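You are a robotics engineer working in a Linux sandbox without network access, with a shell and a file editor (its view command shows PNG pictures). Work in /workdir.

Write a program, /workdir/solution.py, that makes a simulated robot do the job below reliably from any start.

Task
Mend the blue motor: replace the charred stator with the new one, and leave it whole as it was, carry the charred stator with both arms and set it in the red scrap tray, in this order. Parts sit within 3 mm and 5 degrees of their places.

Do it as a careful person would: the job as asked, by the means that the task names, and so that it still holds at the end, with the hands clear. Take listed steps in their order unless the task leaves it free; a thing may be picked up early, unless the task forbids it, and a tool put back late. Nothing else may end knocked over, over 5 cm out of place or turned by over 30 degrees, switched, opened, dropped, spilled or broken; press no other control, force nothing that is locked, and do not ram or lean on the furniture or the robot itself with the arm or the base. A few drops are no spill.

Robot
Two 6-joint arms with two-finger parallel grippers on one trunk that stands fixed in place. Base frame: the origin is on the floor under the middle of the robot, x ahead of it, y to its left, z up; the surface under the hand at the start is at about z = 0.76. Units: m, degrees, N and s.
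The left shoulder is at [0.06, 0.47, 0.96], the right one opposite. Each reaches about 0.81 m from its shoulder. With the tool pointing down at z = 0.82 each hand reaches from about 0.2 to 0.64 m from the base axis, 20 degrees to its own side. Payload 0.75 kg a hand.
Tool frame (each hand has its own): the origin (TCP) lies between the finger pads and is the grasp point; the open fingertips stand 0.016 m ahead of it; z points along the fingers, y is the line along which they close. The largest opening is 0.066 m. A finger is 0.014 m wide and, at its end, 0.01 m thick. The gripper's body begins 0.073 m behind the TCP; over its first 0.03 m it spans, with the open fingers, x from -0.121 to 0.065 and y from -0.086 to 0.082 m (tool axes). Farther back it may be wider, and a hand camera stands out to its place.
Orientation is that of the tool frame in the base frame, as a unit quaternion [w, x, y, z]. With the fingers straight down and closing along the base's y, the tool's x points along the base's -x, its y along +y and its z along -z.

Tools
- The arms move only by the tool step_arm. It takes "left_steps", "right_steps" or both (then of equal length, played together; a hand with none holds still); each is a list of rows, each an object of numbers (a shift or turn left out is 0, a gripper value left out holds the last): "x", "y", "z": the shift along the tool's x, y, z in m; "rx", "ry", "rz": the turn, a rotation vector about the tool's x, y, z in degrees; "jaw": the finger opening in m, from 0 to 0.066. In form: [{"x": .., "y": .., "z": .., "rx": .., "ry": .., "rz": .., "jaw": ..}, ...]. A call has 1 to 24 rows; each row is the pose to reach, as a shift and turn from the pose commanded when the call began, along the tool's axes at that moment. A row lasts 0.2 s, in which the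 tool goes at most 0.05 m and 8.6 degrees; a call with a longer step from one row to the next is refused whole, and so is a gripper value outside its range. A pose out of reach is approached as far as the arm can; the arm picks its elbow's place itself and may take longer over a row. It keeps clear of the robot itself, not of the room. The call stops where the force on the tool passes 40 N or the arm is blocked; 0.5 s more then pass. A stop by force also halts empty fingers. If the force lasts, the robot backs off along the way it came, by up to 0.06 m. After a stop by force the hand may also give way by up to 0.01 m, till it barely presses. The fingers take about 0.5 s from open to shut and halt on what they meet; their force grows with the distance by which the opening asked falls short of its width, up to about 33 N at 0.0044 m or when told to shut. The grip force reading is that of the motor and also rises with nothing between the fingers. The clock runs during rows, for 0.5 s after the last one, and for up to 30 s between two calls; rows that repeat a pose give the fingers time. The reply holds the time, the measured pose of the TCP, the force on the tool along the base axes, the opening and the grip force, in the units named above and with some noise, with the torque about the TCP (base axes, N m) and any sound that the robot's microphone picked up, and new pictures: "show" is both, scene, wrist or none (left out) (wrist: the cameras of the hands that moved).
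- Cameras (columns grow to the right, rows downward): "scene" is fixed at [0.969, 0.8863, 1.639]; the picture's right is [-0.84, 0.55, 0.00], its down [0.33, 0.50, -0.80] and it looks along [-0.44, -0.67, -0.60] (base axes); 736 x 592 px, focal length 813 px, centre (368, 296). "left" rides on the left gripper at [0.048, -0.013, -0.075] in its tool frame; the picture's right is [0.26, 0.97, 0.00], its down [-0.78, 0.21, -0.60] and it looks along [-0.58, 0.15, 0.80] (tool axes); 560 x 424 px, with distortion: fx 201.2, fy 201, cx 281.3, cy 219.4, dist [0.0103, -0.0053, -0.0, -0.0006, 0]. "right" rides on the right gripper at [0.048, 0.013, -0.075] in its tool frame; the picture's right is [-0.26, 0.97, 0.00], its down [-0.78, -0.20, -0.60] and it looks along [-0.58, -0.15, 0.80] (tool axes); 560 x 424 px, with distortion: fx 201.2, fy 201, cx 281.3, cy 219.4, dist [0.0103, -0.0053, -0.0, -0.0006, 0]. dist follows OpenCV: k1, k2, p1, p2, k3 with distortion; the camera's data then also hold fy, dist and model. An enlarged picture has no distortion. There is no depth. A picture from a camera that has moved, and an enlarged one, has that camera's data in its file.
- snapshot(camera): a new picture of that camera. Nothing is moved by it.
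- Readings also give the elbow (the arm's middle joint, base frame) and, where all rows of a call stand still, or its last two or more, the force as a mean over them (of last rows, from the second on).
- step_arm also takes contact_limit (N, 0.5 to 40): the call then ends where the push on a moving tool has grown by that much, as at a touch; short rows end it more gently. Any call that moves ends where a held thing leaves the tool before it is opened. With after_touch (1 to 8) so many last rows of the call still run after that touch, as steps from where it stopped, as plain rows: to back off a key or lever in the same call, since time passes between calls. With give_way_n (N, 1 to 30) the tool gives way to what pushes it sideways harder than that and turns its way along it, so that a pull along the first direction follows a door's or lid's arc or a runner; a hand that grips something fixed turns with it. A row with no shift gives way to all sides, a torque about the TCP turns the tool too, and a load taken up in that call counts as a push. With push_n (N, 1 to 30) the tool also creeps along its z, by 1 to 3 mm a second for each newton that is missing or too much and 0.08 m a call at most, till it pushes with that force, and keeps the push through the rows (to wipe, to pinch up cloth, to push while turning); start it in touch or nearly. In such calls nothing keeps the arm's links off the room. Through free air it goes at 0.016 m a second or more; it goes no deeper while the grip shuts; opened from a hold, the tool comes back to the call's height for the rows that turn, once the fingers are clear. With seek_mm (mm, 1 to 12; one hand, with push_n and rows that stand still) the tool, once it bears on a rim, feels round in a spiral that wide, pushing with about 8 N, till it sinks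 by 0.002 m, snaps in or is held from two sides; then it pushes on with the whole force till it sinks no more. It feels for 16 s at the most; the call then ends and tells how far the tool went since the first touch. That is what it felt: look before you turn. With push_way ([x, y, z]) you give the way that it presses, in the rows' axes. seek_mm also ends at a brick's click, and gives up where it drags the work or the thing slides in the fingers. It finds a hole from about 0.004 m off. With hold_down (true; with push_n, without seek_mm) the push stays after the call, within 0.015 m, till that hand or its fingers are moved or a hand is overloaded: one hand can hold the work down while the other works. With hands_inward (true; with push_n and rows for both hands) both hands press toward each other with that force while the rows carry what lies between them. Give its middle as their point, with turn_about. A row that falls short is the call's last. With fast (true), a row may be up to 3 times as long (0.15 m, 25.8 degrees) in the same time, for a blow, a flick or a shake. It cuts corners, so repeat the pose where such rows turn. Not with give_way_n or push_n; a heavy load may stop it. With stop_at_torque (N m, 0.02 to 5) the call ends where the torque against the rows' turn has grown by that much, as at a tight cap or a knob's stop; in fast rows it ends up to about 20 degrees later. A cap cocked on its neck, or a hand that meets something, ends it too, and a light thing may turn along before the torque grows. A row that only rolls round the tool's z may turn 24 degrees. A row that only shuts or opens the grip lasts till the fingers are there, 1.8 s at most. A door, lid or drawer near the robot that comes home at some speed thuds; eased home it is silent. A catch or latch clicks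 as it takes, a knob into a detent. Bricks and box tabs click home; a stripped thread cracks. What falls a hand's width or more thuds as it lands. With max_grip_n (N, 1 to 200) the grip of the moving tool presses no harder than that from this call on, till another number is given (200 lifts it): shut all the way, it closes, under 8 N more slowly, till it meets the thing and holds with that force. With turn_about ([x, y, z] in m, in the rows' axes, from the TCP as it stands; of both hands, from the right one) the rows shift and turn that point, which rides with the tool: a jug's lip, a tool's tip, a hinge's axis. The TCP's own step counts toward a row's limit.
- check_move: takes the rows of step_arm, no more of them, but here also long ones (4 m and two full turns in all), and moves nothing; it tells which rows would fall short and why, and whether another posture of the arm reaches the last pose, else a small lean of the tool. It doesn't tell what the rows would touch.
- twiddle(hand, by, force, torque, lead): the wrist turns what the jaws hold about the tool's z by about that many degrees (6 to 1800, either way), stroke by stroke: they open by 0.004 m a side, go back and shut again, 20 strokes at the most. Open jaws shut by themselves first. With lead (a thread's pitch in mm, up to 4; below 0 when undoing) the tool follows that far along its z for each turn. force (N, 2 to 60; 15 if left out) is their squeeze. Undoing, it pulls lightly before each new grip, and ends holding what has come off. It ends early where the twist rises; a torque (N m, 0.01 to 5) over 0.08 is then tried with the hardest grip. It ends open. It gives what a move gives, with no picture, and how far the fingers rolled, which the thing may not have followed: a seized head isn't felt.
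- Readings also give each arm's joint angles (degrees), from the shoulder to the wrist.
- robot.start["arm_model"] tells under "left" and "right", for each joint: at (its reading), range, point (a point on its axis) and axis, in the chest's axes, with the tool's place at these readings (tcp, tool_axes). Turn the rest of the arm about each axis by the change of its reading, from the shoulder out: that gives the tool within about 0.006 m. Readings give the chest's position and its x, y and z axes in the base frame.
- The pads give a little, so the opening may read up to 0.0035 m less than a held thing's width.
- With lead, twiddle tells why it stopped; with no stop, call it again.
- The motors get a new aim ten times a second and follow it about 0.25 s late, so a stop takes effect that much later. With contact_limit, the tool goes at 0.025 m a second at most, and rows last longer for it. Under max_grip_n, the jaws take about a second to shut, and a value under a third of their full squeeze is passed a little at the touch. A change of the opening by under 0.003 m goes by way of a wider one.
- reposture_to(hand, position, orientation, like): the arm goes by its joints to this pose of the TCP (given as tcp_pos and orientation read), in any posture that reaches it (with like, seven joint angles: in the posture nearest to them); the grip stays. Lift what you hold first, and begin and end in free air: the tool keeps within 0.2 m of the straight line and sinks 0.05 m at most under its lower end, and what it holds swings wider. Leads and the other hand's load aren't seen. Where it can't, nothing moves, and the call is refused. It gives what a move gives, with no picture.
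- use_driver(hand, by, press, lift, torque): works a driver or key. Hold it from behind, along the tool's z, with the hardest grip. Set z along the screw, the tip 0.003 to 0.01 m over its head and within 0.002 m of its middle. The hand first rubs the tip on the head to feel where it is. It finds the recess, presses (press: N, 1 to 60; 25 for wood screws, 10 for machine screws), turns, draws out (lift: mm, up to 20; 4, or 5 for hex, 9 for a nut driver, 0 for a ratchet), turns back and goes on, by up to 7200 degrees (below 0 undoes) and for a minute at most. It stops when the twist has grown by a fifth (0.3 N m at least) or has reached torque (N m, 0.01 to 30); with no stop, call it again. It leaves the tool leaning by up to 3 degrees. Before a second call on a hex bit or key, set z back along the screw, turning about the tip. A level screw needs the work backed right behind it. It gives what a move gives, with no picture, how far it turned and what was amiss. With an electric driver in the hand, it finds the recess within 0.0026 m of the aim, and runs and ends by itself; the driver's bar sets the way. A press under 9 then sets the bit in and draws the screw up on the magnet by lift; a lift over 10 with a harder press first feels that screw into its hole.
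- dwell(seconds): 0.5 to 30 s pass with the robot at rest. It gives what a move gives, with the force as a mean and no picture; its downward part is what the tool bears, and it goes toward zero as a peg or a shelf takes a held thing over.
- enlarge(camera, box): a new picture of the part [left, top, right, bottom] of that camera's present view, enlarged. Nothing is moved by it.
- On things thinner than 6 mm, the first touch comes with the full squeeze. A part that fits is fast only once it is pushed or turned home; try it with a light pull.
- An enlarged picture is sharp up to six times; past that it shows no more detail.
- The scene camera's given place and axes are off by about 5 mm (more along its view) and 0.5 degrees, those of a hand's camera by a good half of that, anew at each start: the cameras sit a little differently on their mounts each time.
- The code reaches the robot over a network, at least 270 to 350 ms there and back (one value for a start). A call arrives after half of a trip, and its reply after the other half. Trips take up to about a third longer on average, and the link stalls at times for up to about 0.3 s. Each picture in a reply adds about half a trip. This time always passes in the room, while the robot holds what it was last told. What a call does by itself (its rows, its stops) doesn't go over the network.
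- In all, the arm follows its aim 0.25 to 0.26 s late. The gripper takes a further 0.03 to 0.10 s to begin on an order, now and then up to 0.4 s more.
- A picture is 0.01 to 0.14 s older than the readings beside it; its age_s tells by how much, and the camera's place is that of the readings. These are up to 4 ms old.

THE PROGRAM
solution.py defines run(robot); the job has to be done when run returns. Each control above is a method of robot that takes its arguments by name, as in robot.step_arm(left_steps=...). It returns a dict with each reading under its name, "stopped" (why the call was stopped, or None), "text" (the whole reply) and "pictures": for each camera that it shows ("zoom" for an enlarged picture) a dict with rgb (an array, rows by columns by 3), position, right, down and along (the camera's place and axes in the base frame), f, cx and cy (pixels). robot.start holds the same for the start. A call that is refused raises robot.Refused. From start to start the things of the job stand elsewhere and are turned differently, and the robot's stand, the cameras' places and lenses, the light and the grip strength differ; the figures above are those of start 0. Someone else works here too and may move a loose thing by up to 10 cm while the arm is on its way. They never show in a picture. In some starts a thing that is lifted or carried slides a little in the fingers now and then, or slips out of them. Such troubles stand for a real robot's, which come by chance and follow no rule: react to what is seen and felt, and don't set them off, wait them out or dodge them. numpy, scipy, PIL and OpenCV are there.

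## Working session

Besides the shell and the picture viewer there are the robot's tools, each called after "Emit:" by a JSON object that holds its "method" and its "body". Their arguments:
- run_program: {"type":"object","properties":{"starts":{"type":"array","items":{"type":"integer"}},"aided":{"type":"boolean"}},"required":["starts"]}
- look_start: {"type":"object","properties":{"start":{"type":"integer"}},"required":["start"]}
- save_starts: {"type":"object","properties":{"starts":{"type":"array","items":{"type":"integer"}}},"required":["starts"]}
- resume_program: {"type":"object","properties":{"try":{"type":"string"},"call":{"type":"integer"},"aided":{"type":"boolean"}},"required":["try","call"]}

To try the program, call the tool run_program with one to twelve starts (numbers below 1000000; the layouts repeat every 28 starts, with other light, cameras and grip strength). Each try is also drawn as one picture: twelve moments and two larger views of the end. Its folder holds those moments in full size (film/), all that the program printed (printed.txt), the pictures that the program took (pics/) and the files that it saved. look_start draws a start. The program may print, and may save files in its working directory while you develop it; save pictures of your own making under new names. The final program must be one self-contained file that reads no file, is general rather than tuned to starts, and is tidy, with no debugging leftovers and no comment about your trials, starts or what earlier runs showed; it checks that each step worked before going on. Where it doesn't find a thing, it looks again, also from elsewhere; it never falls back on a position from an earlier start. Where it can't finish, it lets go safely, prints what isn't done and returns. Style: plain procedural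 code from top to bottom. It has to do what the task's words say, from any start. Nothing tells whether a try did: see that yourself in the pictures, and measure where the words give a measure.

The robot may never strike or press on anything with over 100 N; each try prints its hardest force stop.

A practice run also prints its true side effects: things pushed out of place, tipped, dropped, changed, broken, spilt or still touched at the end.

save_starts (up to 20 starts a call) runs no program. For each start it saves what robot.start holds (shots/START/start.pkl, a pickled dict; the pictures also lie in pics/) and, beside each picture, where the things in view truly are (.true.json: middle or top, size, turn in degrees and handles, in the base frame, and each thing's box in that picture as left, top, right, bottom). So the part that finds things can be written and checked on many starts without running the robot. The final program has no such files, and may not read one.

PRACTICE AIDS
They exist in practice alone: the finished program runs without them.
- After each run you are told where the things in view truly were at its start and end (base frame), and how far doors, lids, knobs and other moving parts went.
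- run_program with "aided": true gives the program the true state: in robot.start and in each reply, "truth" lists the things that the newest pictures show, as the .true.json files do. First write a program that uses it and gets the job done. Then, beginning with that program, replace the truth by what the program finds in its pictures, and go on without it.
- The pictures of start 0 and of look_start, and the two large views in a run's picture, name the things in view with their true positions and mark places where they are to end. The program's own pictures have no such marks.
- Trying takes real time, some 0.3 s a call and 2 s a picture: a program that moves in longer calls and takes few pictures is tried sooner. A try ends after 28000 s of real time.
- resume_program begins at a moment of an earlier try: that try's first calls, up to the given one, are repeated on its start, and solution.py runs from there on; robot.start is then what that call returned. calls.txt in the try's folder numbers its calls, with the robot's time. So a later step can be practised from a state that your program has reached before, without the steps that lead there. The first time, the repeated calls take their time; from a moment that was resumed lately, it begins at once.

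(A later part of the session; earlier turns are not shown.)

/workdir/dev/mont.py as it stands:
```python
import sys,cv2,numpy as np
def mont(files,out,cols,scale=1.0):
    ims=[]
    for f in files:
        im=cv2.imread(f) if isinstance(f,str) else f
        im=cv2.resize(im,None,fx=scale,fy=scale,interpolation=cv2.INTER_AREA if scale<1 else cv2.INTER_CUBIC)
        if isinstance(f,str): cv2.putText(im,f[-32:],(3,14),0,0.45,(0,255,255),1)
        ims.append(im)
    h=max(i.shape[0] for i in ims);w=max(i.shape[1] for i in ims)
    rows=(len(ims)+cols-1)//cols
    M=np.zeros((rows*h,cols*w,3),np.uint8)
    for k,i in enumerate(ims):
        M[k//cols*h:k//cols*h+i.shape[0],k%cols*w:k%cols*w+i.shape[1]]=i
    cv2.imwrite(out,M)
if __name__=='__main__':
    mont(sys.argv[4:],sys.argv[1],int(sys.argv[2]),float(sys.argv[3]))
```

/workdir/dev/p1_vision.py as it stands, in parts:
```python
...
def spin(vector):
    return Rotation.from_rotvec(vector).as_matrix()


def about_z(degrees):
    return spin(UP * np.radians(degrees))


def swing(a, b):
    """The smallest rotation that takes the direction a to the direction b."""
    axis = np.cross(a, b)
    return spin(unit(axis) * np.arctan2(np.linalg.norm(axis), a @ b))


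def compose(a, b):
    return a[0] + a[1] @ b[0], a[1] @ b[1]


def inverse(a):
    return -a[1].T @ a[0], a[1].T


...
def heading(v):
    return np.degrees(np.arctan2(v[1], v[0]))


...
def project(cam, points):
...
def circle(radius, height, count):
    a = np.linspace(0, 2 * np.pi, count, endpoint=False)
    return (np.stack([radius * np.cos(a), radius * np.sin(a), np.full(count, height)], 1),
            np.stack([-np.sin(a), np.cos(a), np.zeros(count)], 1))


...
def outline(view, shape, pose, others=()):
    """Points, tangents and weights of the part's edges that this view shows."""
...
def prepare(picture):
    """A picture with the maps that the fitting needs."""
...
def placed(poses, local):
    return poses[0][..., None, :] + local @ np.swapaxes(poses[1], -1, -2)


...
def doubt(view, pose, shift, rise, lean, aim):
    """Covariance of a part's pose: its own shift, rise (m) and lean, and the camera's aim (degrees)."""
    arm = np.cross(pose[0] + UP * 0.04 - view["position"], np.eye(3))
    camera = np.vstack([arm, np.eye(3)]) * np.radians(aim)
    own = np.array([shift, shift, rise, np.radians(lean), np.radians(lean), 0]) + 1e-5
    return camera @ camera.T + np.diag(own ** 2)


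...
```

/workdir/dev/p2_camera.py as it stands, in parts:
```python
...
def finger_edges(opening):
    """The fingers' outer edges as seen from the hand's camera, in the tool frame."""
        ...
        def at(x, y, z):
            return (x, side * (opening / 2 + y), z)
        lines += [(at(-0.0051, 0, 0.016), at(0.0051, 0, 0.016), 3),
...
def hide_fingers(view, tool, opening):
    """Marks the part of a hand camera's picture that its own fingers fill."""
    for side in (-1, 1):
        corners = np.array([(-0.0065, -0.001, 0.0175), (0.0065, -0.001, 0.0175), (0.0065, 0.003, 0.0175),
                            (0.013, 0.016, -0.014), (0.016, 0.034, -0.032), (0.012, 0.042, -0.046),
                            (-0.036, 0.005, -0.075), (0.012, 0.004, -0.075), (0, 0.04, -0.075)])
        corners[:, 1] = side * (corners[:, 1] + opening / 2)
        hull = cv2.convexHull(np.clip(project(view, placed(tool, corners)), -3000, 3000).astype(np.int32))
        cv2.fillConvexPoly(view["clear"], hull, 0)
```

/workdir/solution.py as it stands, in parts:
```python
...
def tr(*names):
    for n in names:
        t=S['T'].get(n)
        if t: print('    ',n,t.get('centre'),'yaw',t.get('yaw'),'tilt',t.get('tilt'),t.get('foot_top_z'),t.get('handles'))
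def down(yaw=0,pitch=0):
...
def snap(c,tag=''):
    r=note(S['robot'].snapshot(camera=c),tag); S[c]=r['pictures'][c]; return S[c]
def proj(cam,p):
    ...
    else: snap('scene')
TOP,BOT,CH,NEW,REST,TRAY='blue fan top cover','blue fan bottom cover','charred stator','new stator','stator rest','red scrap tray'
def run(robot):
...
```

```bash
cd /workdir/dev; python3 - <<'EOF'
s=open('p2_camera.py').read()
s=s.replace("return (x, side * (opening / 2 + y), z)","return (x + 0.0034, side * (opening / 2 + y), z - 0.0006)")
s=s.replace("        hull = cv2","        corners[:, 0] += 0.0034\n        hull = cv2")
open('p2_camera.py','w').write(s)
EOF
cat > p3_motion.py <<'EOF'
# ---------------------------------------------------------------- the robot

SHOULDER = {"left": np.array([0.06, 0.47, 0.96]), "right": np.array([0.06, -0.47, 0.96])}
OPEN = 0.066
now = {}        # the robot's newest readings
mount = {}      # by hand: how far its fingers lie from where its camera's data put them
slant = {}      # by hand: the rotation from its orientation as read to its true one


def note(reply):
    now.update(reply)
    return reply


def tool(hand):
    w, x, y, z = now[hand + "_orientation"]
    return np.array(now[hand + "_tcp_pos"]), Rotation.from_quat([x, y, z, w]).as_matrix()


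def true_tool(hand):
    return tool(hand)[0], slant[hand] @ tool(hand)[1]


def force(hand):
    return np.array(now[hand + "_wrist_force"])


def opening(hand):
    return now[hand + "_opening"]


def pointing(yaw, pitch):
    """Fingers pitched forward from straight down, toward the heading yaw, closing level."""
    return about_z(yaw) @ spin([0, -np.radians(pitch), 0]) @ np.diag([-1.0, 1.0, -1.0])


def bearing(hand, point):
    return heading(point - SHOULDER[hand])


def least_pitch(hand, point):
    """The steepest pitch with which the arm reaches a point without stretching out."""
    for pitch in range(0, 85, 2):
        wrist = point - 0.2 * pointing(bearing(hand, point), pitch)[:, 2]
        if np.linalg.norm(wrist - SHOULDER[hand]) < 0.575:
            break
    return pitch


def move(robot, goals, speed=0.03, jaw=None, **options):
    """Takes the hands together to their goals (true poses), at so many m a row; tells why it stopped."""
    ways = {}
    for hand, (point, turn) in goals.items():
        here, facing = true_tool(hand)
        ways[hand] = np.r_[(point - here) @ tool(hand)[1], Rotation.from_matrix(facing.T @ turn).as_rotvec(True)]
    count = int(max(np.ceil(max(np.linalg.norm(way[:3]) / speed, np.linalg.norm(way[3:]) / 7.5, 1))
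                    for way in ways.values()))
    steps = {hand + "_steps": [dict(zip(("x", "y", "z", "rx", "ry", "rz"), (way * (k + 1) / count).tolist()))
                               for k in range(min(count, 24))] for hand, way in ways.items()}
    if jaw is not None:
        for rows in steps.values():
            rows[0]["jaw"] = jaw
    stopped = note(robot.step_arm(**steps, **options))["stopped"]
    return stopped if stopped or count <= 24 else move(robot, goals, speed, **options)


def shift(robot, hands, by, speed=0.01, **options):
    """Shifts the hands' commanded poses by a vector of the base frame."""
    return move(robot, {hand: (tool(hand)[0] + by, true_tool(hand)[1]) for hand in hands}, speed, **options)


def jaws(robot, hands, width, **options):
    return note(robot.step_arm(**{hand + "_steps": [{"jaw": width}] * 2 for hand in hands}, **options))["stopped"]


# ---------------------------------------------------------------- looking

def hand_view(robot, hand):
    """A new picture from a hand's camera, placed by the fingers' mount and the hand's true orientation."""
    view = prepare(note(robot.snapshot(camera=hand))["pictures"][hand])
    point, turn = tool(hand)
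    view["position"] = point + slant[hand] @ (view["position"] - point - turn @ mount[hand])
    for axis in ("right", "down", "along"):
        view[axis] = slant[hand] @ view[axis]
    hide_fingers(view, true_tool(hand), opening(hand))
    return view


def calibrate_mount(hand, picture):
    point, turn = tool(hand)
    pose, share, _ = fit(prepare(picture), finger_edges(opening(hand)), (point, turn),
                         np.diag([0.003] * 3 + [1e-4] * 3) ** 2)
    mount[hand] = (pose[0] - point) @ turn
    return share


def close_view(robot, point, half=0.14):
    """An enlarged picture of what the scene camera shows around a point."""
    scene = now["scene"]
    u, v = project(scene, point)
    size = scene["f"] * half / ((point - scene["position"]) @ scene["along"]) * np.array([1, 0.8])
    limit = np.array(scene["rgb"].shape[1::-1])
    corner = np.clip([u, v] - size, 0, limit - 2 * size)
    box = [int(x) for x in np.r_[corner, corner + 2 * size]]
    return prepare(note(robot.enlarge(camera="scene", box=box))["pictures"]["zoom"])


def sight(robot, hand, shape, foot, unsure=0.004, aim=1.5, others=()):
    """Where an upright part stands for this hand; its uprightness corrects the hand's slant."""
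    view = hand_view(robot, hand)
    guess = (foot, np.eye(3))
    pose, share, paint = fit(view, shape, guess, doubt(view, guess, unsure, min(unsure, 0.008), 0.3, aim), others)
    show(view, [(shape, pose)], hand, share, paint)
    if share < 0.35:
        return None
    level = swing(pose[1][:, 2], UP)
    slant[hand] = level @ slant[hand]
    return tool(hand)[0] + level @ (pose[0] - tool(hand)[0])
EOF
cat > dbg.py <<'EOF'
# ---- development only
np.set_printoptions(precision=4,suppress=True,linewidth=200)
TRUTH={};COUNT=[0]
TOP,BOT,CH,NEW,REST_,TRAY_='blue fan top cover','blue fan bottom cover','charred stator','new stator','stator rest','red scrap tray'
_note=note
def note(r):
    for t in r.get('truth') or []: TRUTH[t['name']]=t
    if r.get('stopped'): print('   STOP',r['time'],r['stopped'][:150])
    if 'sound' in r.get('text','') or 'click' in r.get('text','') or 'thud' in r.get('text',''):
        print('   SOUND',r['time'],[l for l in r['text'].split('\n') if 'sound' in l or 'click' in l or 'thud' in l])
    return _note(r)
def foot(n):
    t=TRUTH[n];return np.array([t['centre'][0],t['centre'][1],t['foot_top_z'][0]])
def tr(*names):
    print('     T',' | '.join(f"{n[-12:]} {TRUTH[n]['centre']} y{TRUTH[n].get('yaw')} t{TRUTH[n].get('tilt')}" for n in names if n in TRUTH))
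def rep(h,tag=''):
    p,R=true_tool(h)
    print(f"{tag} {h[0]} t={now['time']} p={p} z={R[:,2].round(2)} F={now[h+'_wrist_force']} o={opening(h)} g={now[h+'_gripper_force']}")
def show(view,items,tag='',*info):
    COUNT[0]+=1;scale=1.15 if view['rgb'].shape[1]<600 else 0.88
    im=cv2.resize(view['rgb'][...,::-1],None,fx=scale,fy=scale,interpolation=cv2.INTER_CUBIC)
    for k,(shape,pose) in enumerate(items):
        pts=outline(view,shape,pose,[i for i in items if i[1] is not pose])[0]
        for u in (project(view,placed(pose,pts))+0.5)*scale-0.5: cv2.circle(im,tuple(int(round(x*8)) for x in u),8,[(0,255,0),(0,255,255),(255,0,255),(255,255,0)][k%4],-1,cv2.LINE_AA,3)
    txt=f"{COUNT[0]} t={now.get('time')} {tag} "+' '.join(f'{x:.2f}' for x in info)
    cv2.putText(im,txt,(3,16),0,0.55,(0,0,0),3);cv2.putText(im,txt,(3,16),0,0.55,(0,255,255),1)
    cv2.imwrite(f'v{COUNT[0]:03d}.jpg',im,[1,88])
    print('   V',txt,*[f'{p[0]} lean {np.degrees(p[1][:2,2]).round(1)}' for s,p in items])
def begin(robot):
    note(robot.start);now['scene']=robot.start['pictures']['scene']
    for h in SHOULDER:
        slant[h]=np.eye(3);print('mount',h,calibrate_mount(h,robot.start['pictures'][h]),mount[h])
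EOF
cat > mk.sh <<'EOF'
#!/bin/bash
cd /workdir/dev; cat p[0-9]_*.py dbg.py "$@" > ../solution.py; python3 -m py_compile ../solution.py
EOF
chmod +x mk.sh
cat > e1.py <<'EOF'
def run(robot):
    begin(robot);h='right'
    f=foot(TOP);yaw=bearing(h,f);fw=about_z(yaw)[:,0]
    move(robot,{h:(tool(h)[0]*[1,1,0]+[0,0,1.02],true_tool(h)[1])})
    move(robot,{h:(f+[0,0,0.19]+0.02*fw,pointing(yaw,0))})
    f=sight(robot,h,MOTOR,f,0.012,3)
    for pitch in (0,30,55,70):
        R=pointing(yaw,pitch)
        move(robot,{h:(f+[0,0,0.15]-0.002*R[:,0],R)})
        if pitch<40: f=sight(robot,h,MOTOR,f)
        move(robot,{h:(f+[0,0,0.075]-0.002*R[:,0],R)},0.015)
        g=sight(robot,h,MOTOR,f);f=f if g is None else g
        tip=0.016*np.cos(np.radians(pitch))+0.008*np.sin(np.radians(pitch))
        back=0.002 if pitch==0 else 0.004
        goal=f+[0,0,0.0325+tip+0.002]-0.002*R[:,0]*[1,1,0]-(back if pitch else 0)*fw
        move(robot,{h:(goal,R)},0.01,jaw=0.056);move(robot,{h:(goal,R)},0.01);rep(h,f'pitch {pitch} at');print(goal)
        shift(robot,[h],-0.008*UP,0.004);rep(h,'push')
        jaws(robot,[h],0);rep(h,'shut')
        v=close_view(robot,f+UP*0.04,0.07);show(v,[],'grip')
        for k in range(9):
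            st=shift(robot,[h],0.004*UP,0.002);rep(h,'  up')
            if st or opening(h)<0.03: break
        tr(TOP,BOT) 
        jaws(robot,[h],OPEN)
        move(robot,{h:(f+[0,0,0.15],R)},0.02)
        g=sight(robot,h,MOTOR,f,0.006);f=f if g is None else g
EOF
./mk.sh e1.py
```

```text
(no output)
```

Emit:
{"method": "run_program", "body": {"starts": [7], "aided": true}}

```text
start 7: the program ran to its end; ended at 94 s after 69 calls; force stops 0; side effects: none; picture: runs/013_start7/film.png
truly, at the start (base frame, m): blue fan bottom cover middle [0.49, -0.181, 0.778], turned -71.0 degrees; new stator middle [0.526, 0.032, 0.853], turned -88.0 degrees; blue fan top cover middle [0.49, -0.181, 0.818], turned -71.0 degrees; charred stator middle [0.49, -0.181, 0.837], turned -71.0 degrees; scrap top [0.52, 0.256, 0.764], turned -95.0 degrees; stator rest middle [0.526, 0.032, 0.775], turned -88.0 degrees; red scrap tray middle [0.52, 0.256, 0.777], turned -95.0 degrees; wire brush middle [0.685, 0.17, 0.78], turned 87.0 degrees
truly, at the end (base frame, m): blue fan bottom cover middle [0.475, -0.191, 0.778], turned -73.0 degrees; new stator middle [0.526, 0.032, 0.853], turned -88.0 degrees; blue fan top cover middle [0.475, -0.191, 0.818], turned -72.0 degrees; charred stator middle [0.475, -0.191, 0.837], turned -73.0 degrees; scrap top [0.52, 0.256, 0.764], turned -95.0 degrees; tare key middle [0.704, -0.142, 0.781], slid to -0.0 (shut 0.0, open 0.002); stator rest middle [0.526, 0.032, 0.775], turned -88.0 degrees; red scrap tray middle [0.52, 0.256, 0.777], turned -95.0 degrees; grey fan top cover middle [0.758, -0.378, 0.833], turned 130.0 degrees; grey fan stator middle [0.758, -0.378, 0.853], turned 130.0 degrees; grey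 fan bottom cover middle [0.758, -0.378, 0.794], turned 130.0 degrees; wire scale middle [0.794, -0.175, 0.777], turned 70.0 degrees; notebook middle [0.79, -0.341, 0.768], turned 50.0 degrees; steel scale pan middle [0.86, -0.204, 0.816], turned 90.0 degrees; fan canopy middle [0.835, -0.067, 0.785], turned 90.0 degrees; wire brush middle [0.685, 0.17, 0.78], turned 87.0 degrees
truly, parts that move: tare key slides from 0 (shut) to 2 (open) mm: -0 at the start, -0 to -0 on the way, -0 at the end
 -2.0, 11.3] o=0.0423 g=19.4
   V 8 t=45.1 grip 
  up r t=47.4 p=[ 0.4831 -0.1788  0.8447] z=[ 0.42  0.28 -0.86] F=[-2.1, -0.3, 6.7] o=0.0423 g=19.9
  up r t=48.9 p=[ 0.4829 -0.1788  0.8448] z=[ 0.42  0.28 -0.86] F=[5.7, 3.5, 1.2] o=0.0423 g=20.2
  up r t=50.3 p=[ 0.4823 -0.1795  0.8447] z=[ 0.42  0.28 -0.87] F=[4.8, 3.6, -2.7] o=0.0424 g=19.5
  up r t=51.8 p=[ 0.4805 -0.1807  0.8448] z=[ 0.41  0.27 -0.87] F=[5.5, 3.2, -4.5] o=0.0424 g=19.6
  up r t=53.3 p=[ 0.4797 -0.1812  0.8449] z=[ 0.4   0.27 -0.88] F=[4.7, 3.5, -7.1] o=0.0424 g=19.7
  up r t=54.8 p=[ 0.4778 -0.1824  0.8448] z=[ 0.39  0.26 -0.88] F=[4.6, 3.8, -9.6] o=0.0424 g=19.5
  up r t=56.2 p=[ 0.4763 -0.1837  0.8449] z=[ 0.39  0.26 -0.89] F=[7.2, 4.9, -11.7] o=0.0424 g=20.2
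  up r t=57.7 p=[ 0.4749 -0.1845  0.8451] z=[ 0.38  0.25 -0.89] F=[7.5, 5.0, -14.0] o=0.0424 g=20.6
  up r t=59.2 p=[ 0.4733 -0.1856  0.8449] z=[ 0.37  0.25 -0.9 ] F=[5.7, 4.3, -16.7] o=0.0424 g=19.9
     T an top cover [0.475, -0.19, 0.818] y-72.0 t0 | bottom cover [0.475, -0.19, 0.778] y-73.0 t0
   V 9 t=62.6 right 0.75 0.89 [ 0.473  -0.1874  0.7959] lean [0.1 0.2]
   V 10 t=66.6 right 0.75 0.96 [ 0.4704 -0.1821  0.7972] lean [ 0.7 -0.2]
pitch 55 at r t=70.0 p=[ 0.4791 -0.1818  0.9527] z=[ 0.65  0.45 -0.61] F=[-0.8, 2.8, 2.4] o=0.0563 g=0.1
[ 0.4699 -0.1842  0.8473]
push r t=71.5 p=[ 0.4793 -0.1818  0.9478] z=[ 0.65  0.45 -0.62] F=[-0.9, 0.8, 1.3] o=0.0563 g=0.2
shut r t=73.0 p=[ 0.4789 -0.182   0.9468] z=[ 0.65  0.45 -0.62] F=[-1.2, 1.1, 1.4] o=0.0001 g=16.2
   V 11 t=73.0 grip 
  up r t=75.2 p=[ 0.4788 -0.1826  0.9459] z=[ 0.65  0.44 -0.62] F=[0.5, -0.5, -0.4] o=0.0001 g=15.6
     T an top cover [0.475, -0.191, 0.818] y-72.0 t0 | bottom cover [0.475, -0.191, 0.778] y-73.0 t0
   V 12 t=77.9 right 0.68 0.94 [ 0.472 -0.182  0.797] lean [0.3 0.1]
   V 13 t=80.8 right 0.75 0.96 [ 0.473  -0.1817  0.7963] lean [-0.4 -0.2]
pitch 70 at r t=83.8 p=[ 0.4787 -0.1829  0.9455] z=[ 0.65  0.44 -0.62] F=[0.4, 0.3, -0.7] o=0.0559 g=0.0
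[ 0.4691 -0.1842  0.8438]
push r t=85.1 p=[ 0.4788 -0.1827  0.9451] z=[ 0.65  0.44 -0.62] F=[-2.6, -1.5, 1.9] o=0.0559 g=0.1
shut r t=86.8 p=[ 0.4788 -0.1826  0.945 ] z=[ 0.65  0.44 -0.62] F=[-3.1, -0.5, 2.6] o=0.0 g=16.0
   V 14 t=86.8 grip 
  up r t=88.9 p=[ 0.4788 -0.1825  0.9449] z=[ 0.65  0.44 -0.62] F=[-0.8, -1.1, 0.9] o=0.0 g=15.7
     T an top cover [0.475, -0.191, 0.818] y-72.0 t0 | bottom cover [0.475, -0.191, 0.778] y-73.0 t0
   V 15 t=93.0 right 0.75 0.00 [ 0.4743 -0.1788  0.7948] lean [ 0.4 -0. ]
```

```bash
cd /workdir; head -32 runs/013_start7/printed.txt | cut -c1-170; ls runs/013_start7; python3 dev/mont.py dev/m1.png 3 0.9 runs/013_start7/v00{2,3,4,7,8}.jpg runs/013_start7/v011.jpg
```

```text
mount left 0.993421052631579 [ 0.0004 -0.      0.0004]
mount right 1.0 [-0.0007  0.0014 -0.0001]
   V 1 t=4.0 right 0.77 0.91 [ 0.4955 -0.181   0.7962] lean [-1.8  0.7]
   V 2 t=6.3 right 0.77 0.91 [ 0.4901 -0.1792  0.796 ] lean [-0.2  0.1]
   V 3 t=9.0 right 0.63 0.90 [ 0.49   -0.1791  0.7954] lean [-0.3  0. ]
pitch 0 at r t=12.5 p=[ 0.489  -0.1795  0.8422] z=[-0.01 -0.01 -1.  ] F=[-5.1, -3.2, 0.6] o=0.0562 g=0.0
[ 0.4912 -0.1779  0.8459]
push r t=14.0 p=[ 0.4894 -0.1788  0.8407] z=[-0.01 -0.01 -1.  ] F=[-4.0, -2.9, 11.4] o=0.0562 g=0.1
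shut r t=15.5 p=[ 0.4908 -0.1784  0.8413] z=[-0. -0. -1.] F=[-1.9, -1.1, 13.2] o=0.0426 g=19.9
   V 4 t=15.5 grip 
  up r t=17.7 p=[ 0.4907 -0.1783  0.8414] z=[-0. -0. -1.] F=[-2.9, -2.2, 7.9] o=0.0426 g=20.2
  up r t=19.2 p=[ 0.4905 -0.1783  0.8415] z=[-0. -0. -1.] F=[-0.8, -1.1, 0.3] o=0.0426 g=20.2
  up r t=20.7 p=[ 0.4894 -0.1792  0.8418] z=[-0.01 -0.01 -1.  ] F=[-3.6, -2.8, -4.3] o=0.0426 g=19.7
  up r t=22.1 p=[ 0.4877 -0.1801  0.842 ] z=[-0.02 -0.01 -1.  ] F=[-4.2, -4.2, -7.3] o=0.0426 g=20.3
  up r t=23.6 p=[ 0.4862 -0.1812  0.8419] z=[-0.02 -0.02 -1.  ] F=[-4.3, -3.6, -10.6] o=0.0426 g=19.7
  up r t=25.0 p=[ 0.4858 -0.1814  0.8445] z=[-0.03 -0.02 -1.  ] F=[-2.4, -2.6, -4.8] o=0.0426 g=20.1
  up r t=26.4 p=[ 0.485  -0.1815  0.8455] z=[-0.03 -0.03 -1.  ] F=[-1.1, -1.1, -7.2] o=0.0426 g=20.2
  up r t=27.9 p=[ 0.4851 -0.1816  0.8467] z=[-0.03 -0.03 -1.  ] F=[0.0, -0.1, -8.9] o=0.0426 g=19.6
  up r t=29.4 p=[ 0.485  -0.1816  0.8484] z=[-0.04 -0.03 -1.  ] F=[3.1, 1.2, -9.1] o=0.0426 g=19.7
     T an top cover [0.485, -0.184, 0.824] y-71.0 t1 | bottom cover [0.485, -0.184, 0.778] y-72.0 t0
   V 5 t=33.2 right 0.75 0.91 [ 0.4835 -0.1821  0.7961] lean [0.3 0.2]
   V 6 t=35.7 right 0.73 0.89 [ 0.4828 -0.1785  0.7963] lean [-0.  -0.6]
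   V 7 t=38.6 right 0.68 0.89 [ 0.4838 -0.1786  0.7959] lean [-0.  -0.4]
pitch 30 at r t=42.3 p=[ 0.48   -0.1801  0.846 ] z=[ 0.41  0.28 -0.87] F=[-2.1, -1.8, 2.5] o=0.0561 g=0.0
[ 0.4819 -0.1806  0.8483]
push r t=43.7 p=[ 0.4823 -0.1787  0.844 ] z=[ 0.42  0.28 -0.86] F=[-5.7, -3.1, 10.9] o=0.056 g=0.6
shut r t=45.1 p=[ 0.4832 -0.1789  0.8447] z=[ 0.42  0.29 -0.86] F=[-3.1, -2.0, 11.3] o=0.0423 g=19.4
   V 8 t=45.1 grip 
  up r t=47.4 p=[ 0.4831 -0.1788  0.8447] z=[ 0.42  0.28 -0.86] F=[-2.1, -0.3, 6.7] o=0.0423 g=19.9
  up r t=48.9 p=[ 0.4829 -0.1788  0.8448] z=[ 0.42  0.28 -0.86] F=[5.7, 3.5, 1.2] o=0.0423 g=20.2
  up r t=50.3 p=[ 0.4823 -0.1795  0.8447] z=[ 0.42  0.28 -0.87] F=[4.8, 3.6, -2.7] o=0.0424 g=19.5
  up r t=51.8 p=[ 0.4805 -0.1807  0.8448] z=[ 0.41  0.27 -0.87] F=[5.5, 3.2, -4.5] o=0.0424 g=19.6
calls.txt
film
film.png
pics
printed.txt
solution.py
v001.jpg
v002.jpg
v003.jpg
v004.jpg
v005.jpg
v006.jpg
v007.jpg
v008.jpg
v009.jpg
v010.jpg
v011.jpg
v012.jpg
v013.jpg
v014.jpg
v015.jpg
```

View /workdir/dev/m1.png

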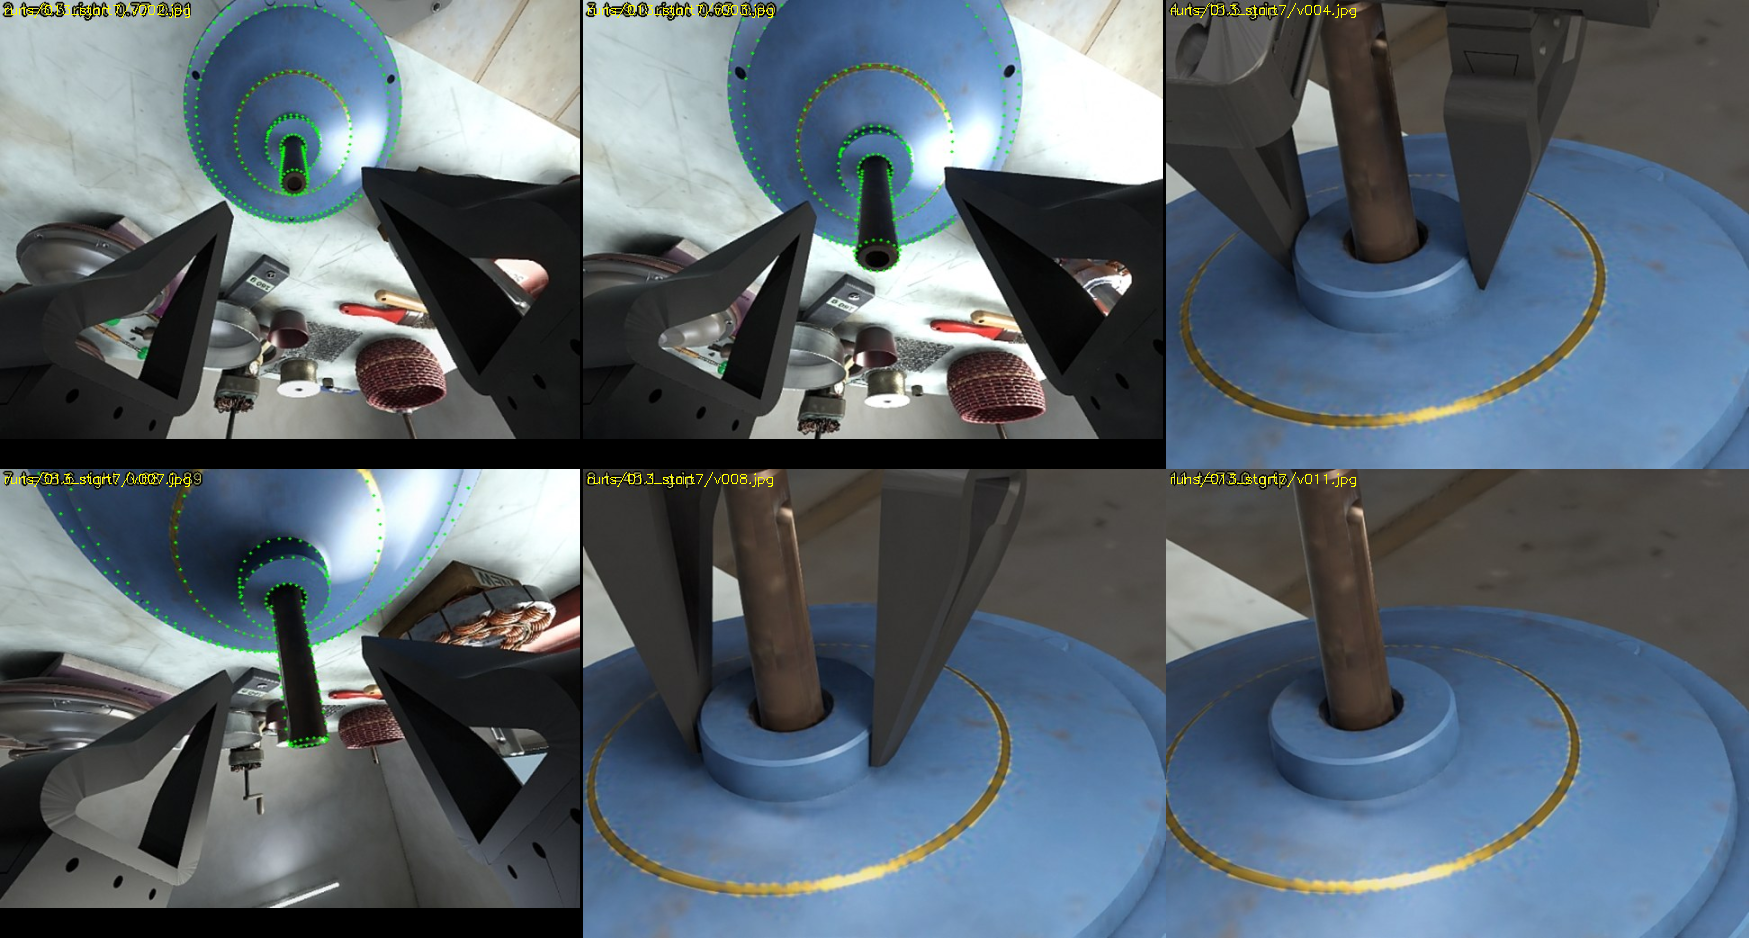

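```bash
cd /workdir; sed -n 44,58p runs/013_start7/calls.txt; cat > dev/e2.py <<'EOF'
def run(robot):
    note(robot.start);h='right'
    for k in SHOULDER: slant[k]=np.eye(3);mount[k]=np.zeros(3)
    print(now['text'][:900])
    print(now['right_joint angles'])
    R=tool(h)[1]
    d=R.T@np.array([0,0,-0.04])
    r=robot.check_move(right_steps=[dict(x=d[0]*k,y=d[1]*k,z=d[2]*k) for k in (0.2,0.5,1)]);print(r['text'])
    shift(robot,[h],-0.04*UP);print(now['text'][:900])
    p=tool(h)[0]
    for pitch in (40,52,60,70):
        move(robot,{h:(p,pointing(bearing(h,p),pitch))});rep(h);print(now['right_joint angles'])
EOF
dev/mk.sh dev/../e2.py 2>/dev/null || dev/mk.sh e2.py
```

```text
44 62.6 s step_arm
45 62.9 s snapshot
46 65.3 s step_arm
47 66.6 s step_arm
48 67.0 s snapshot
49 69.0 s step_arm
50 70.0 s step_arm
51 71.5 s step_arm
52 73.0 s step_arm
53 73.4 s enlarge
54 75.2 s step_arm
55 76.8 s step_arm
56 77.9 s step_arm
57 78.2 s snapshot
58 79.8 s step_arm
```

Emit:
{"method": "resume_program", "body": {"try": "runs/013_start7", "call": 50, "aided": true}}

```text
start 7: the program crashed; ended at 67 s after 0 calls; force stops 0; side effects: none; picture: runs/014_start7/film.png
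truly, at the start (base frame, m): blue fan bottom cover middle [0.49, -0.181, 0.778], turned -71.0 degrees; new stator middle [0.526, 0.032, 0.853], turned -88.0 degrees; blue fan top cover middle [0.49, -0.181, 0.818], turned -71.0 degrees; charred stator middle [0.49, -0.181, 0.837], turned -71.0 degrees; scrap top [0.52, 0.256, 0.764], turned -95.0 degrees; stator rest middle [0.526, 0.032, 0.775], turned -88.0 degrees; red scrap tray middle [0.52, 0.256, 0.777], turned -95.0 degrees; wire brush middle [0.685, 0.17, 0.78], turned 87.0 degrees
truly, at the end (base frame, m): blue fan bottom cover middle [0.473, -0.192, 0.778], turned -72.0 degrees; new stator middle [0.526, 0.032, 0.853], turned -88.0 degrees; blue fan top cover middle [0.473, -0.192, 0.818], turned -71.0 degrees; charred stator middle [0.473, -0.192, 0.837], turned -72.0 degrees; scrap top [0.52, 0.256, 0.764], turned -95.0 degrees; tare key middle [0.704, -0.142, 0.781], slid to -0.0 (shut 0.0, open 0.002); stator rest middle [0.526, 0.032, 0.775], turned -88.0 degrees; red scrap tray middle [0.52, 0.256, 0.777], turned -95.0 degrees; grey fan top cover middle [0.758, -0.378, 0.833], turned 130.0 degrees; grey fan stator middle [0.758, -0.378, 0.853], turned 130.0 degrees; wire scale middle [0.794, -0.175, 0.777], turned 70.0 degrees; grey fan bottom cover middle [0.758, -0.378, 0.794], turned 130.0 degrees; notebook middle [0.79, -0.341, 0.768], turned 50.0 degrees; steel scale pan middle [0.86, -0.204, 0.816], turned 90.0 degrees; fan canopy middle [0.835, -0.067, 0.785], turned 90.0 degrees; wire brush middle [0.685, 0.17, 0.78], turned 87.0 degrees
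truly, parts that move: tare key slides from 0 (shut) to 2 (open) mm: -0 at the start, -0 to -0 on the way, -0 at the end
Traceback (most recent call last):
KeyError: 'run'
```

```bash
cd /workdir; dev/mk.sh e2.py; tail -3 solution.py
```

```text
    p=tool(h)[0]
    for pitch in (40,52,60,70):
        move(robot,{h:(p,pointing(bearing(h,p),pitch))});rep(h);print(now['right_joint angles'])
```

Emit:
{"method": "resume_program", "body": {"try": "runs/013_start7", "call": 50}}

```text
start 7: the program ran to its end; ended at 75 s after 6 calls; force stops 0; side effects: none; picture: runs/015_start7/film.png
truly, at the start (base frame, m): blue fan bottom cover middle [0.49, -0.181, 0.778], turned -71.0 degrees; new stator middle [0.526, 0.032, 0.853], turned -88.0 degrees; blue fan top cover middle [0.49, -0.181, 0.818], turned -71.0 degrees; charred stator middle [0.49, -0.181, 0.837], turned -71.0 degrees; scrap top [0.52, 0.256, 0.764], turned -95.0 degrees; stator rest middle [0.526, 0.032, 0.775], turned -88.0 degrees; red scrap tray middle [0.52, 0.256, 0.777], turned -95.0 degrees; wire brush middle [0.685, 0.17, 0.78], turned 87.0 degrees
truly, at the end (base frame, m): blue fan bottom cover middle [0.473, -0.192, 0.778], turned -72.0 degrees; new stator middle [0.526, 0.032, 0.853], turned -88.0 degrees; blue fan top cover middle [0.473, -0.192, 0.818], turned -71.0 degrees; charred stator middle [0.473, -0.192, 0.837], turned -72.0 degrees; scrap top [0.52, 0.256, 0.764], turned -95.0 degrees; tare key middle [0.704, -0.142, 0.781], slid to -0.0 (shut 0.0, open 0.002); stator rest middle [0.526, 0.032, 0.775], turned -88.0 degrees; red scrap tray middle [0.52, 0.256, 0.777], turned -95.0 degrees; grey fan top cover middle [0.758, -0.378, 0.833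], turned 130.0 degrees; grey fan stator middle [0.758, -0.378, 0.853], turned 130.0 degrees; wire scale middle [0.794, -0.175, 0.777], turned 70.0 degrees; grey fan bottom cover middle [0.758, -0.378, 0.794], turned 130.0 degrees; notebook middle [0.79, -0.341, 0.768], turned 50.0 degrees; steel scale pan middle [0.86, -0.204, 0.816], turned 90.0 degrees; fan canopy middle [0.835, -0.067, 0.785], turned 90.0 degrees; wire brush middle [0.685, 0.17, 0.78], turned 87.0 degrees
truly, parts that move: tare key slides from 0 (shut) to 2 (open) mm: -0 at the start, -0 to -0 on the way, -0 at the end
[-0.005, 0.002, 1.0, 0.009]
left_wrist_force: [-0.9, 1.0, 0.8]
left_wrist_torque: [-0.01, -0.01, -0.01]
left_opening: 0.066
left_gripper_force: 0.1
left_joint angles: [53.0, 21.7, 0.0, 69.8, -0.1, 89.6, 52.8]
left_elbow: [0.1595, 0.3375, 1.2172]
right_tcp_pos: [0.4791, -0.1816, 0.953]
right_orientation: [0.432, -0.265, 0.852, 0.129]
right_wrist_force: [0.2, 1.6, 1.6]
right_wrist_torque: [-0.09, 0.12, -0.14]
right_opening: 0.056
right_gripper_force: 0.0
right_joint angles: [34.8, 8.8, 0.0, 117.0, -48.3, 1.0, 48.1]
right_elbow: [0.1457, -0.4107, 1.2469]
right hand out of reach, approached as far as the arm can: row 1 (row 1: the arm can't take that pose from this posture; short by 0.008 m and 0.0 degrees)
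right joints allow a turn about the tool's z of: [190.0, -350.0]
chest position: [-0.0001, -0.0, 0.9599]
chest axes: [[1.
[34.8, 8.8, 0.0, 117.0, -48.3, 1.0, 48.1]
right hand would fall short: row 1, 2, 3 (row 1: the arm can't take that pose from this posture; short by 0.005 m and 0.0 degrees; another posture of the arm reaches the last pose)
time: 68.7
left_tcp_pos: [0.3381, 0.101, 1.009]
left_orientation: [-0.005, 0.002, 1.0, 0.009]
left_wrist_force: [-0.8, 0.1, 0.3]
left_wrist_torque: [0.0, -0.03, -0.01]
left_opening: 0.066
left_gripper_force: 0.0
left_joint angles: [53.0, 21.7, 0.0, 69.8, -0.1, 89.6, 52.8]
left_elbow: [0.1595, 0.3375, 1.2172]
right_tcp_pos: [0.4791, -0.1815, 0.9494]
right_orientation: [0.43, -0.266, 0.853, 0.129]
right_wrist_force: [-1.0, 1.4, 0.5]
right_wrist_torque: [-0.1, 0.06, -0.13]
right_opening: 0.056
right_gripper_force: 0.1
right_joint angles: [34.8, 9.2, 0.0, 117.0, -48.9, 0.8, 48.7]
right_elbow: [0.1485, -0.4076, 1.2471]
right hand out of reach, approached as far as the arm can: row 1 (row 1: the arm can't take that pose from this posture; short by 0.005 m and 0.0 degrees)
right joints allow a turn about the tool's z of: [350.0, -350.0]
chest position: [-0.0001, -0.0, 0.9599]
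chest axes: [[1.0,
 r t=70.9 p=[ 0.4756 -0.1842  0.9438] z=[ 0.52  0.36 -0.77] F=[-6.0, -5.1, -0.7] o=0.056 g=0.1
[34.4, 10.8, 0.0, 108.1, 0.3, 21.6, -0.2]
 r t=72.2 p=[ 0.4844 -0.1809  0.9424] z=[ 0.64  0.44 -0.63] F=[7.8, 5.0, -2.1] o=0.056 g=0.0
[34.2, 10.8, 0.0, 114.7, 0.5, 3.8, -0.7]
 r t=73.6 p=[ 0.4773 -0.1796  0.9515] z=[ 0.71  0.5  -0.49] F=[6.3, 5.3, -2.3] o=0.056 g=0.0
[34.9, 9.4, 0.0, 121.4, 0.5, -11.2, -0.2]
 r t=74.9 p=[ 0.4794 -0.1806  0.9596] z=[ 0.78  0.54 -0.32] F=[0.2, 1.8, 2.8] o=0.056 g=0.1
[34.4, 11.0, 0.0, 125.9, -0.9, -28.1, 0.5]
```

```bash
cd /workdir/dev; python3 - <<'EOF'
s=open('p3_motion.py').read()
i=s.index('def move(');j=s.index('# ---------------------------------------------------------------- looking')
s=s[:i]+'''def wrist_angles(hand, pose):
    """Pitch, lean out of the arm's plane, and roll of a hand's pose."""
    plain = pointing(bearing(hand, pose[0]), 0)
    return Rotation.from_matrix(plain.T @ pose[1]).as_euler("YXZ", degrees=True)


def wrist_pose(hand, point, angles):
    return point, pointing(bearing(hand, point), 0) @ Rotation.from_euler("YXZ", angles, degrees=True).as_matrix()


def command(robot, targets, speed, jaw=None, **options):
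    """Sends the hands together to commanded poses, at so many m a row; tells why they stopped short."""
    ends, count = {}, 1
    for hand, target in targets.items():
        ends[hand] = a, b = wrist_angles(hand, aim[hand]), wrist_angles(hand, target)
        turn = np.linalg.norm(b - a) + 1.2 * abs(bearing(hand, target[0]) - bearing(hand, aim[hand][0]))
        count = int(np.ceil(max(count, np.linalg.norm(target[0] - aim[hand][0]) / speed, turn / 7.5)))
    steps, reached = {}, {}
    for hand, (a, b) in ends.items():
        steps[hand + "_steps"] = rows = []
        for part in np.arange(1, min(count, 24) + 1) / count:
            reached[hand] = wrist_pose(hand, aim[hand][0] + part * (targets[hand][0] - aim[hand][0]), a + part * (b - a))
            by, turn = compose(inverse(aim[hand]), reached[hand])
            rows.append(dict(zip(("x", "y", "z", "rx", "ry", "rz"),
                                 np.r_[by, Rotation.from_matrix(turn).as_rotvec(degrees=True)].tolist())))
        if jaw is not None:
            rows[0]["jaw"] = jaw
    reply = note(robot.step_arm(**steps, **options))
    for hand in targets:
        astray = reply["stopped"] or hand + " hand out of reach" in reply["text"]
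        aim[hand] = tool(hand) if astray else reached[hand]
    if reply["stopped"] or count <= 24:
        return reply["stopped"]
    return command(robot, targets, speed, **options)


def in_plane(hand, point, turn):
    """A pitched hand is yawed into its arm's plane: only there can the wrist pass through straight."""
    if turn[2, 2] > -0.9:
        turn = about_z(bearing(hand, point) - heading(turn[:, 2])) @ turn
    return point, turn


def move(robot, goals, speed=0.03, **options):
    """Takes the hands to true poses, allowing for how they trail their commands."""
    targets = {}
    for hand, (point, turn) in goals.items():
        here, facing = true_tool(hand)
        targets[hand] = in_plane(hand, aim[hand][0] + point - here, turn @ facing.T @ aim[hand][1])
    return command(robot, targets, speed, **options)


def shift(robot, hands, by, speed=0.01, **options):
    """Shifts the hands' commands by a vector."""
    return command(robot, {hand: in_plane(hand, aim[hand][0] + by, aim[hand][1]) for hand in hands}, speed, **options)


def jaws(robot, hands, width, **options):
    return command(robot, {hand: aim[hand] for hand in hands}, 1, width, **options)


'''+s[j:]
s=s.replace('''mount = {} ''','''aim = {}        # by hand: the pose last commanded
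mount = {} ''')
s=s.replace('''slant = {}      # by hand: the rotation from its orientation as read to its true one''','''slant = {}      # by hand: the rotation, in its own axes, from its orientation as read to its true one''')
s=s.replace("return tool(hand)[0], slant[hand] @ tool(hand)[1]","return tool(hand)[0], tool(hand)[1] @ slant[hand]")
s=s.replace('''    view["position"] = point + slant[hand] @ (view["position"] - point - turn @ mount[hand])
    for axis in ("right", "down", "along"):
        view[axis] = slant[hand] @ view[axis]''','''    error = turn @ slant[hand] @ turn.T
    view["position"] = point + error @ (view["position"] - point - turn @ mount[hand])
    for axis in ("right", "down", "along"):
        view[axis] = error @ view[axis]''')
s=s.replace("slant[hand] = level @ slant[hand]","slant[hand] = tool(hand)[1].T @ level @ true_tool(hand)[1]")
open('p3_motion.py','w').write(s)
s=open('dbg.py').read()
s=s.replace("slant[h]=np.eye(3);","slant[h]=np.eye(3);aim[h]=tool(h);")
s=s.replace('''g={now[h+'_gripper_force']}")''','''g={now[h+'_gripper_force']:.0f} lag={((aim[h][0]-p)*1000).round().astype(int)} w={now[h+'_joint angles'][4:]}")''')
s=s.replace("z={R[:,2].round(2)}","a={wrist_angles(h,(p,R)).round(1)}")
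s=s.replace("    if r.get('stopped'):","    if 'out of reach' in r.get('text',''): print('   REACH',r['time'],[l[:200] for l in r['text'].split('\\n') if 'out of reach' in l])\n    if r.get('stopped'):")
open('dbg.py','w').write(s)
EOF
cat > e3.py <<'EOF'
BOTH=['left','right']
def run(robot):
    begin(robot)
    f0=foot(NEW);F={}
    print(wrist_angles('left',(f0,pointing(bearing('left',f0),50))))
    cfg={'left':(50,0.128),'right':(75,0.092)}
    move(robot,{h:(np.array([0.42,0.2*(1 if h=='left' else -1),1.03]),true_tool(h)[1]) for h in BOTH})
    def at(h,f,back):
        pitch,z=cfg[h];R=pointing(bearing(h,f),pitch)
        return f+UP*z-R[:,2]*back,R
    move(robot,{h:(at(h,f0,0.09)[0]+UP*0.04,at(h,f0,0)[1]) for h in BOTH})
    for h in BOTH:
        move(robot,{h:at(h,f0,0.06)});rep(h,'pre')
        F[h]=sight(robot,h,STATOR,f0,0.01,3)
    for h in BOTH:
        move(robot,{h:at(h,F[h],0.03)},0.015)
        F[h]=sight(robot,h,STATOR,F[h])
    for h in BOTH:
        move(robot,{h:at(h,F[h],0.0)},0.01);rep(h,'at')
        F[h]=sight(robot,h,STATOR,F[h])
        move(robot,{h:at(h,F[h],0.0)},0.01);rep(h,'at');print(at(h,F[h],0)[0])
        jaws(robot,[h],0.03)
    show(close_view(robot,f0+UP*0.1,0.2),[],'both')
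    jaws(robot,BOTH,0)
    for h in BOTH: rep(h,'shut')
    for k in range(5):
        shift(robot,BOTH,UP*0.012,0.004)
        for h in BOTH: rep(h,'up')
        tr(NEW,REST_)
    show(close_view(robot,f0+UP*0.1,0.2),[],'lifted')
    for h in BOTH: show(hand_view(robot,h),[],h)
    tr(NEW,REST_)
EOF
./mk.sh e3.py
```

```text
(no output)
```

Emit:
{"method": "run_program", "body": {"starts": [7], "aided": true}}

```text
start 7: the program ran to its end; ended at 36 s after 28 calls; force stops 0; side effects: mf new is still touched; picture: runs/016_start7/film.png
truly, at the start (base frame, m): blue fan bottom cover middle [0.49, -0.181, 0.778], turned -71.0 degrees; new stator middle [0.526, 0.032, 0.853], turned -88.0 degrees; blue fan top cover middle [0.49, -0.181, 0.818], turned -71.0 degrees; charred stator middle [0.49, -0.181, 0.837], turned -71.0 degrees; scrap top [0.52, 0.256, 0.764], turned -95.0 degrees; stator rest middle [0.526, 0.032, 0.775], turned -88.0 degrees; red scrap tray middle [0.52, 0.256, 0.777], turned -95.0 degrees; wire brush middle [0.685, 0.17, 0.78], turned 87.0 degrees
truly, at the end (base frame, m): blue fan bottom cover middle [0.49, -0.181, 0.778], turned -71.0 degrees; new stator middle [0.521, 0.034, 0.877], turned -87.0 degrees; blue fan top cover middle [0.49, -0.181, 0.818], turned -71.0 degrees; charred stator middle [0.49, -0.181, 0.837], turned -71.0 degrees; scrap top [0.52, 0.256, 0.764], turned -95.0 degrees; stator rest middle [0.518, 0.033, 0.775], turned -88.0 degrees; red scrap tray middle [0.52, 0.256, 0.777], turned -95.0 degrees; wire brush middle [0.685, 0.17, 0.78], turned 87.0 degrees; tare key middle [0.704, -0.142, 0.781], slid to -0.0 (shut 0.0, open 0.002); paint brush middle [0.75, 0.13, 0.768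], turned 98.0 degrees; fan canopy middle [0.835, -0.067, 0.785], turned 90.0 degrees; wire scale middle [0.794, -0.175, 0.777], turned 70.0 degrees; steel mesh middle [0.92, 0.05, 0.762], turned 90.0 degrees; steel scale pan middle [0.86, -0.204, 0.816], turned 90.0 degrees; woven basket middle [0.898, 0.225, 0.809], turned 90.0 degrees; insulating tape middle [0.78, 0.37, 0.769], turned 90.0 degrees
truly, parts that move: tare key slides from 0 (shut) to 2 (open) mm: -0 at the start, -0 to -0 on the way, -0 at the end; turn counter turns from 0 (shut) to 360 (open) degrees: 0 at the start, 0 to 0 on the way, 0 at the end
  0.3] F=[-6.6, -6.6, 2.8] o=0.0656 g=0 lag=[ 3  1 -1] w=[0.3, -25.2, -0.9]
   V 6 t=20.5 right 0.61 0.65 [0.5181 0.0409 0.7815] lean [ 0.2 -0.4]
at r t=22.4 p=[0.5185 0.0409 0.8739] a=[-74.8  -0.3  -0.1] F=[-5.5, -6.3, 3.4] o=0.0656 g=0 lag=[ 3  0 -1] w=[-0.3, -24.8, -0.4]
[0.5184 0.0403 0.8735]
   V 7 t=23.6 both 
shut l t=25.9 p=[0.5312 0.0322 0.908 ] a=[-50.1  -1.2  -1.3] F=[-4.6, 3.3, 2.0] o=0.0149 g=20 lag=[ 1  1 -3] w=[-0.5, 12.4, 3.1]
shut r t=25.9 p=[0.5188 0.0409 0.8718] a=[-74.7  -0.3  -0.1] F=[-6.1, -7.4, 2.3] o=0.0144 g=20 lag=[3 0 1] w=[-0.5, -24.7, -0.3]
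up l t=27.5 p=[0.5308 0.033  0.908 ] a=[-49.   -1.2  -1.7] F=[-1.1, 0.2, -4.2] o=0.0149 g=20 lag=[1 0 9] w=[-0.3, 14.1, 3.3]
up r t=27.5 p=[0.5189 0.0418 0.872 ] a=[-74.3  -0.1  -0.5] F=[-0.4, 0.8, -3.7] o=0.0143 g=20 lag=[ 3 -1 13] w=[0.0, -24.0, -1.1]
     T new stator [0.526, 0.033, 0.853] y-87.0 t1 | stator rest [0.526, 0.032, 0.775] y-88.0 t0
up l t=29.3 p=[0.5298 0.0335 0.9083] a=[-48.   -1.1  -2.1] F=[3.6, -4.1, -8.4] o=0.0149 g=19 lag=[ 2 -1 21] w=[0.1, 15.8, 3.3]
up r t=29.3 p=[0.5173 0.0421 0.8722] a=[-73.2  -0.   -0.2] F=[7.9, 10.0, -10.2] o=0.0143 g=20 lag=[ 4 -1 25] w=[0.3, -22.5, -1.1]
     T new stator [0.525, 0.033, 0.854] y-87.0 t1 | stator rest [0.524, 0.032, 0.775] y-88.0 t0
up l t=30.9 p=[0.5275 0.0339 0.909 ] a=[-46.7  -1.   -2.4] F=[3.4, -4.6, -12.3] o=0.0149 g=20 lag=[ 5 -1 32] w=[0.4, 17.8, 3.4]
up r t=30.9 p=[0.5146 0.0427 0.8725] a=[-72.3  -0.    0.6] F=[11.0, 14.0, -14.5] o=0.0143 g=20 lag=[ 7 -2 36] w=[0.5, -21.2, -0.6]
     T new stator [0.522, 0.034, 0.854] y-87.0 t2 | stator rest [0.52, 0.033, 0.775] y-88.0 t0
up l t=32.6 p=[0.5269 0.0344 0.9173] a=[-46.3  -0.9  -2.7] F=[3.4, -2.5, -11.4] o=0.0149 g=20 lag=[ 5 -2 36] w=[0.5, 19.5, 3.4]
up r t=32.6 p=[0.5136 0.0432 0.881 ] a=[-71.9  -0.    0.6] F=[9.9, 12.5, -14.7] o=0.0143 g=20 lag=[ 8 -2 40] w=[0.6, -19.9, -0.6]
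     T new stator [0.521, 0.035, 0.863] y-87.0 t2 | stator rest [0.518, 0.033, 0.775] y-88.0 t0
up l t=34.2 p=[0.527  0.0341 0.9308] a=[-46.4  -1.   -2.6] F=[2.5, -2.9, -12.0] o=0.0149 g=20 lag=[ 5 -1 34] w=[0.4, 21.2, 3.5]
up r t=34.2 p=[0.5142 0.0431 0.8945] a=[-71.9   0.1   0.5] F=[6.8, 9.3, -13.7] o=0.0143 g=20 lag=[ 7 -2 38] w=[0.8, -18.2, -0.8]
     T new stator [0.521, 0.034, 0.876] y-87.0 t2 | stator rest [0.518, 0.033, 0.775] y-88.0 t0
   V 8 t=34.2 lifted 
   V 9 t=34.2 left 
   V 10 t=34.2 right 
     T new stator [0.521, 0.034, 0.877] y-87.0 t2 | stator rest [0.518, 0.033, 0.775] y-88.0 t0
```

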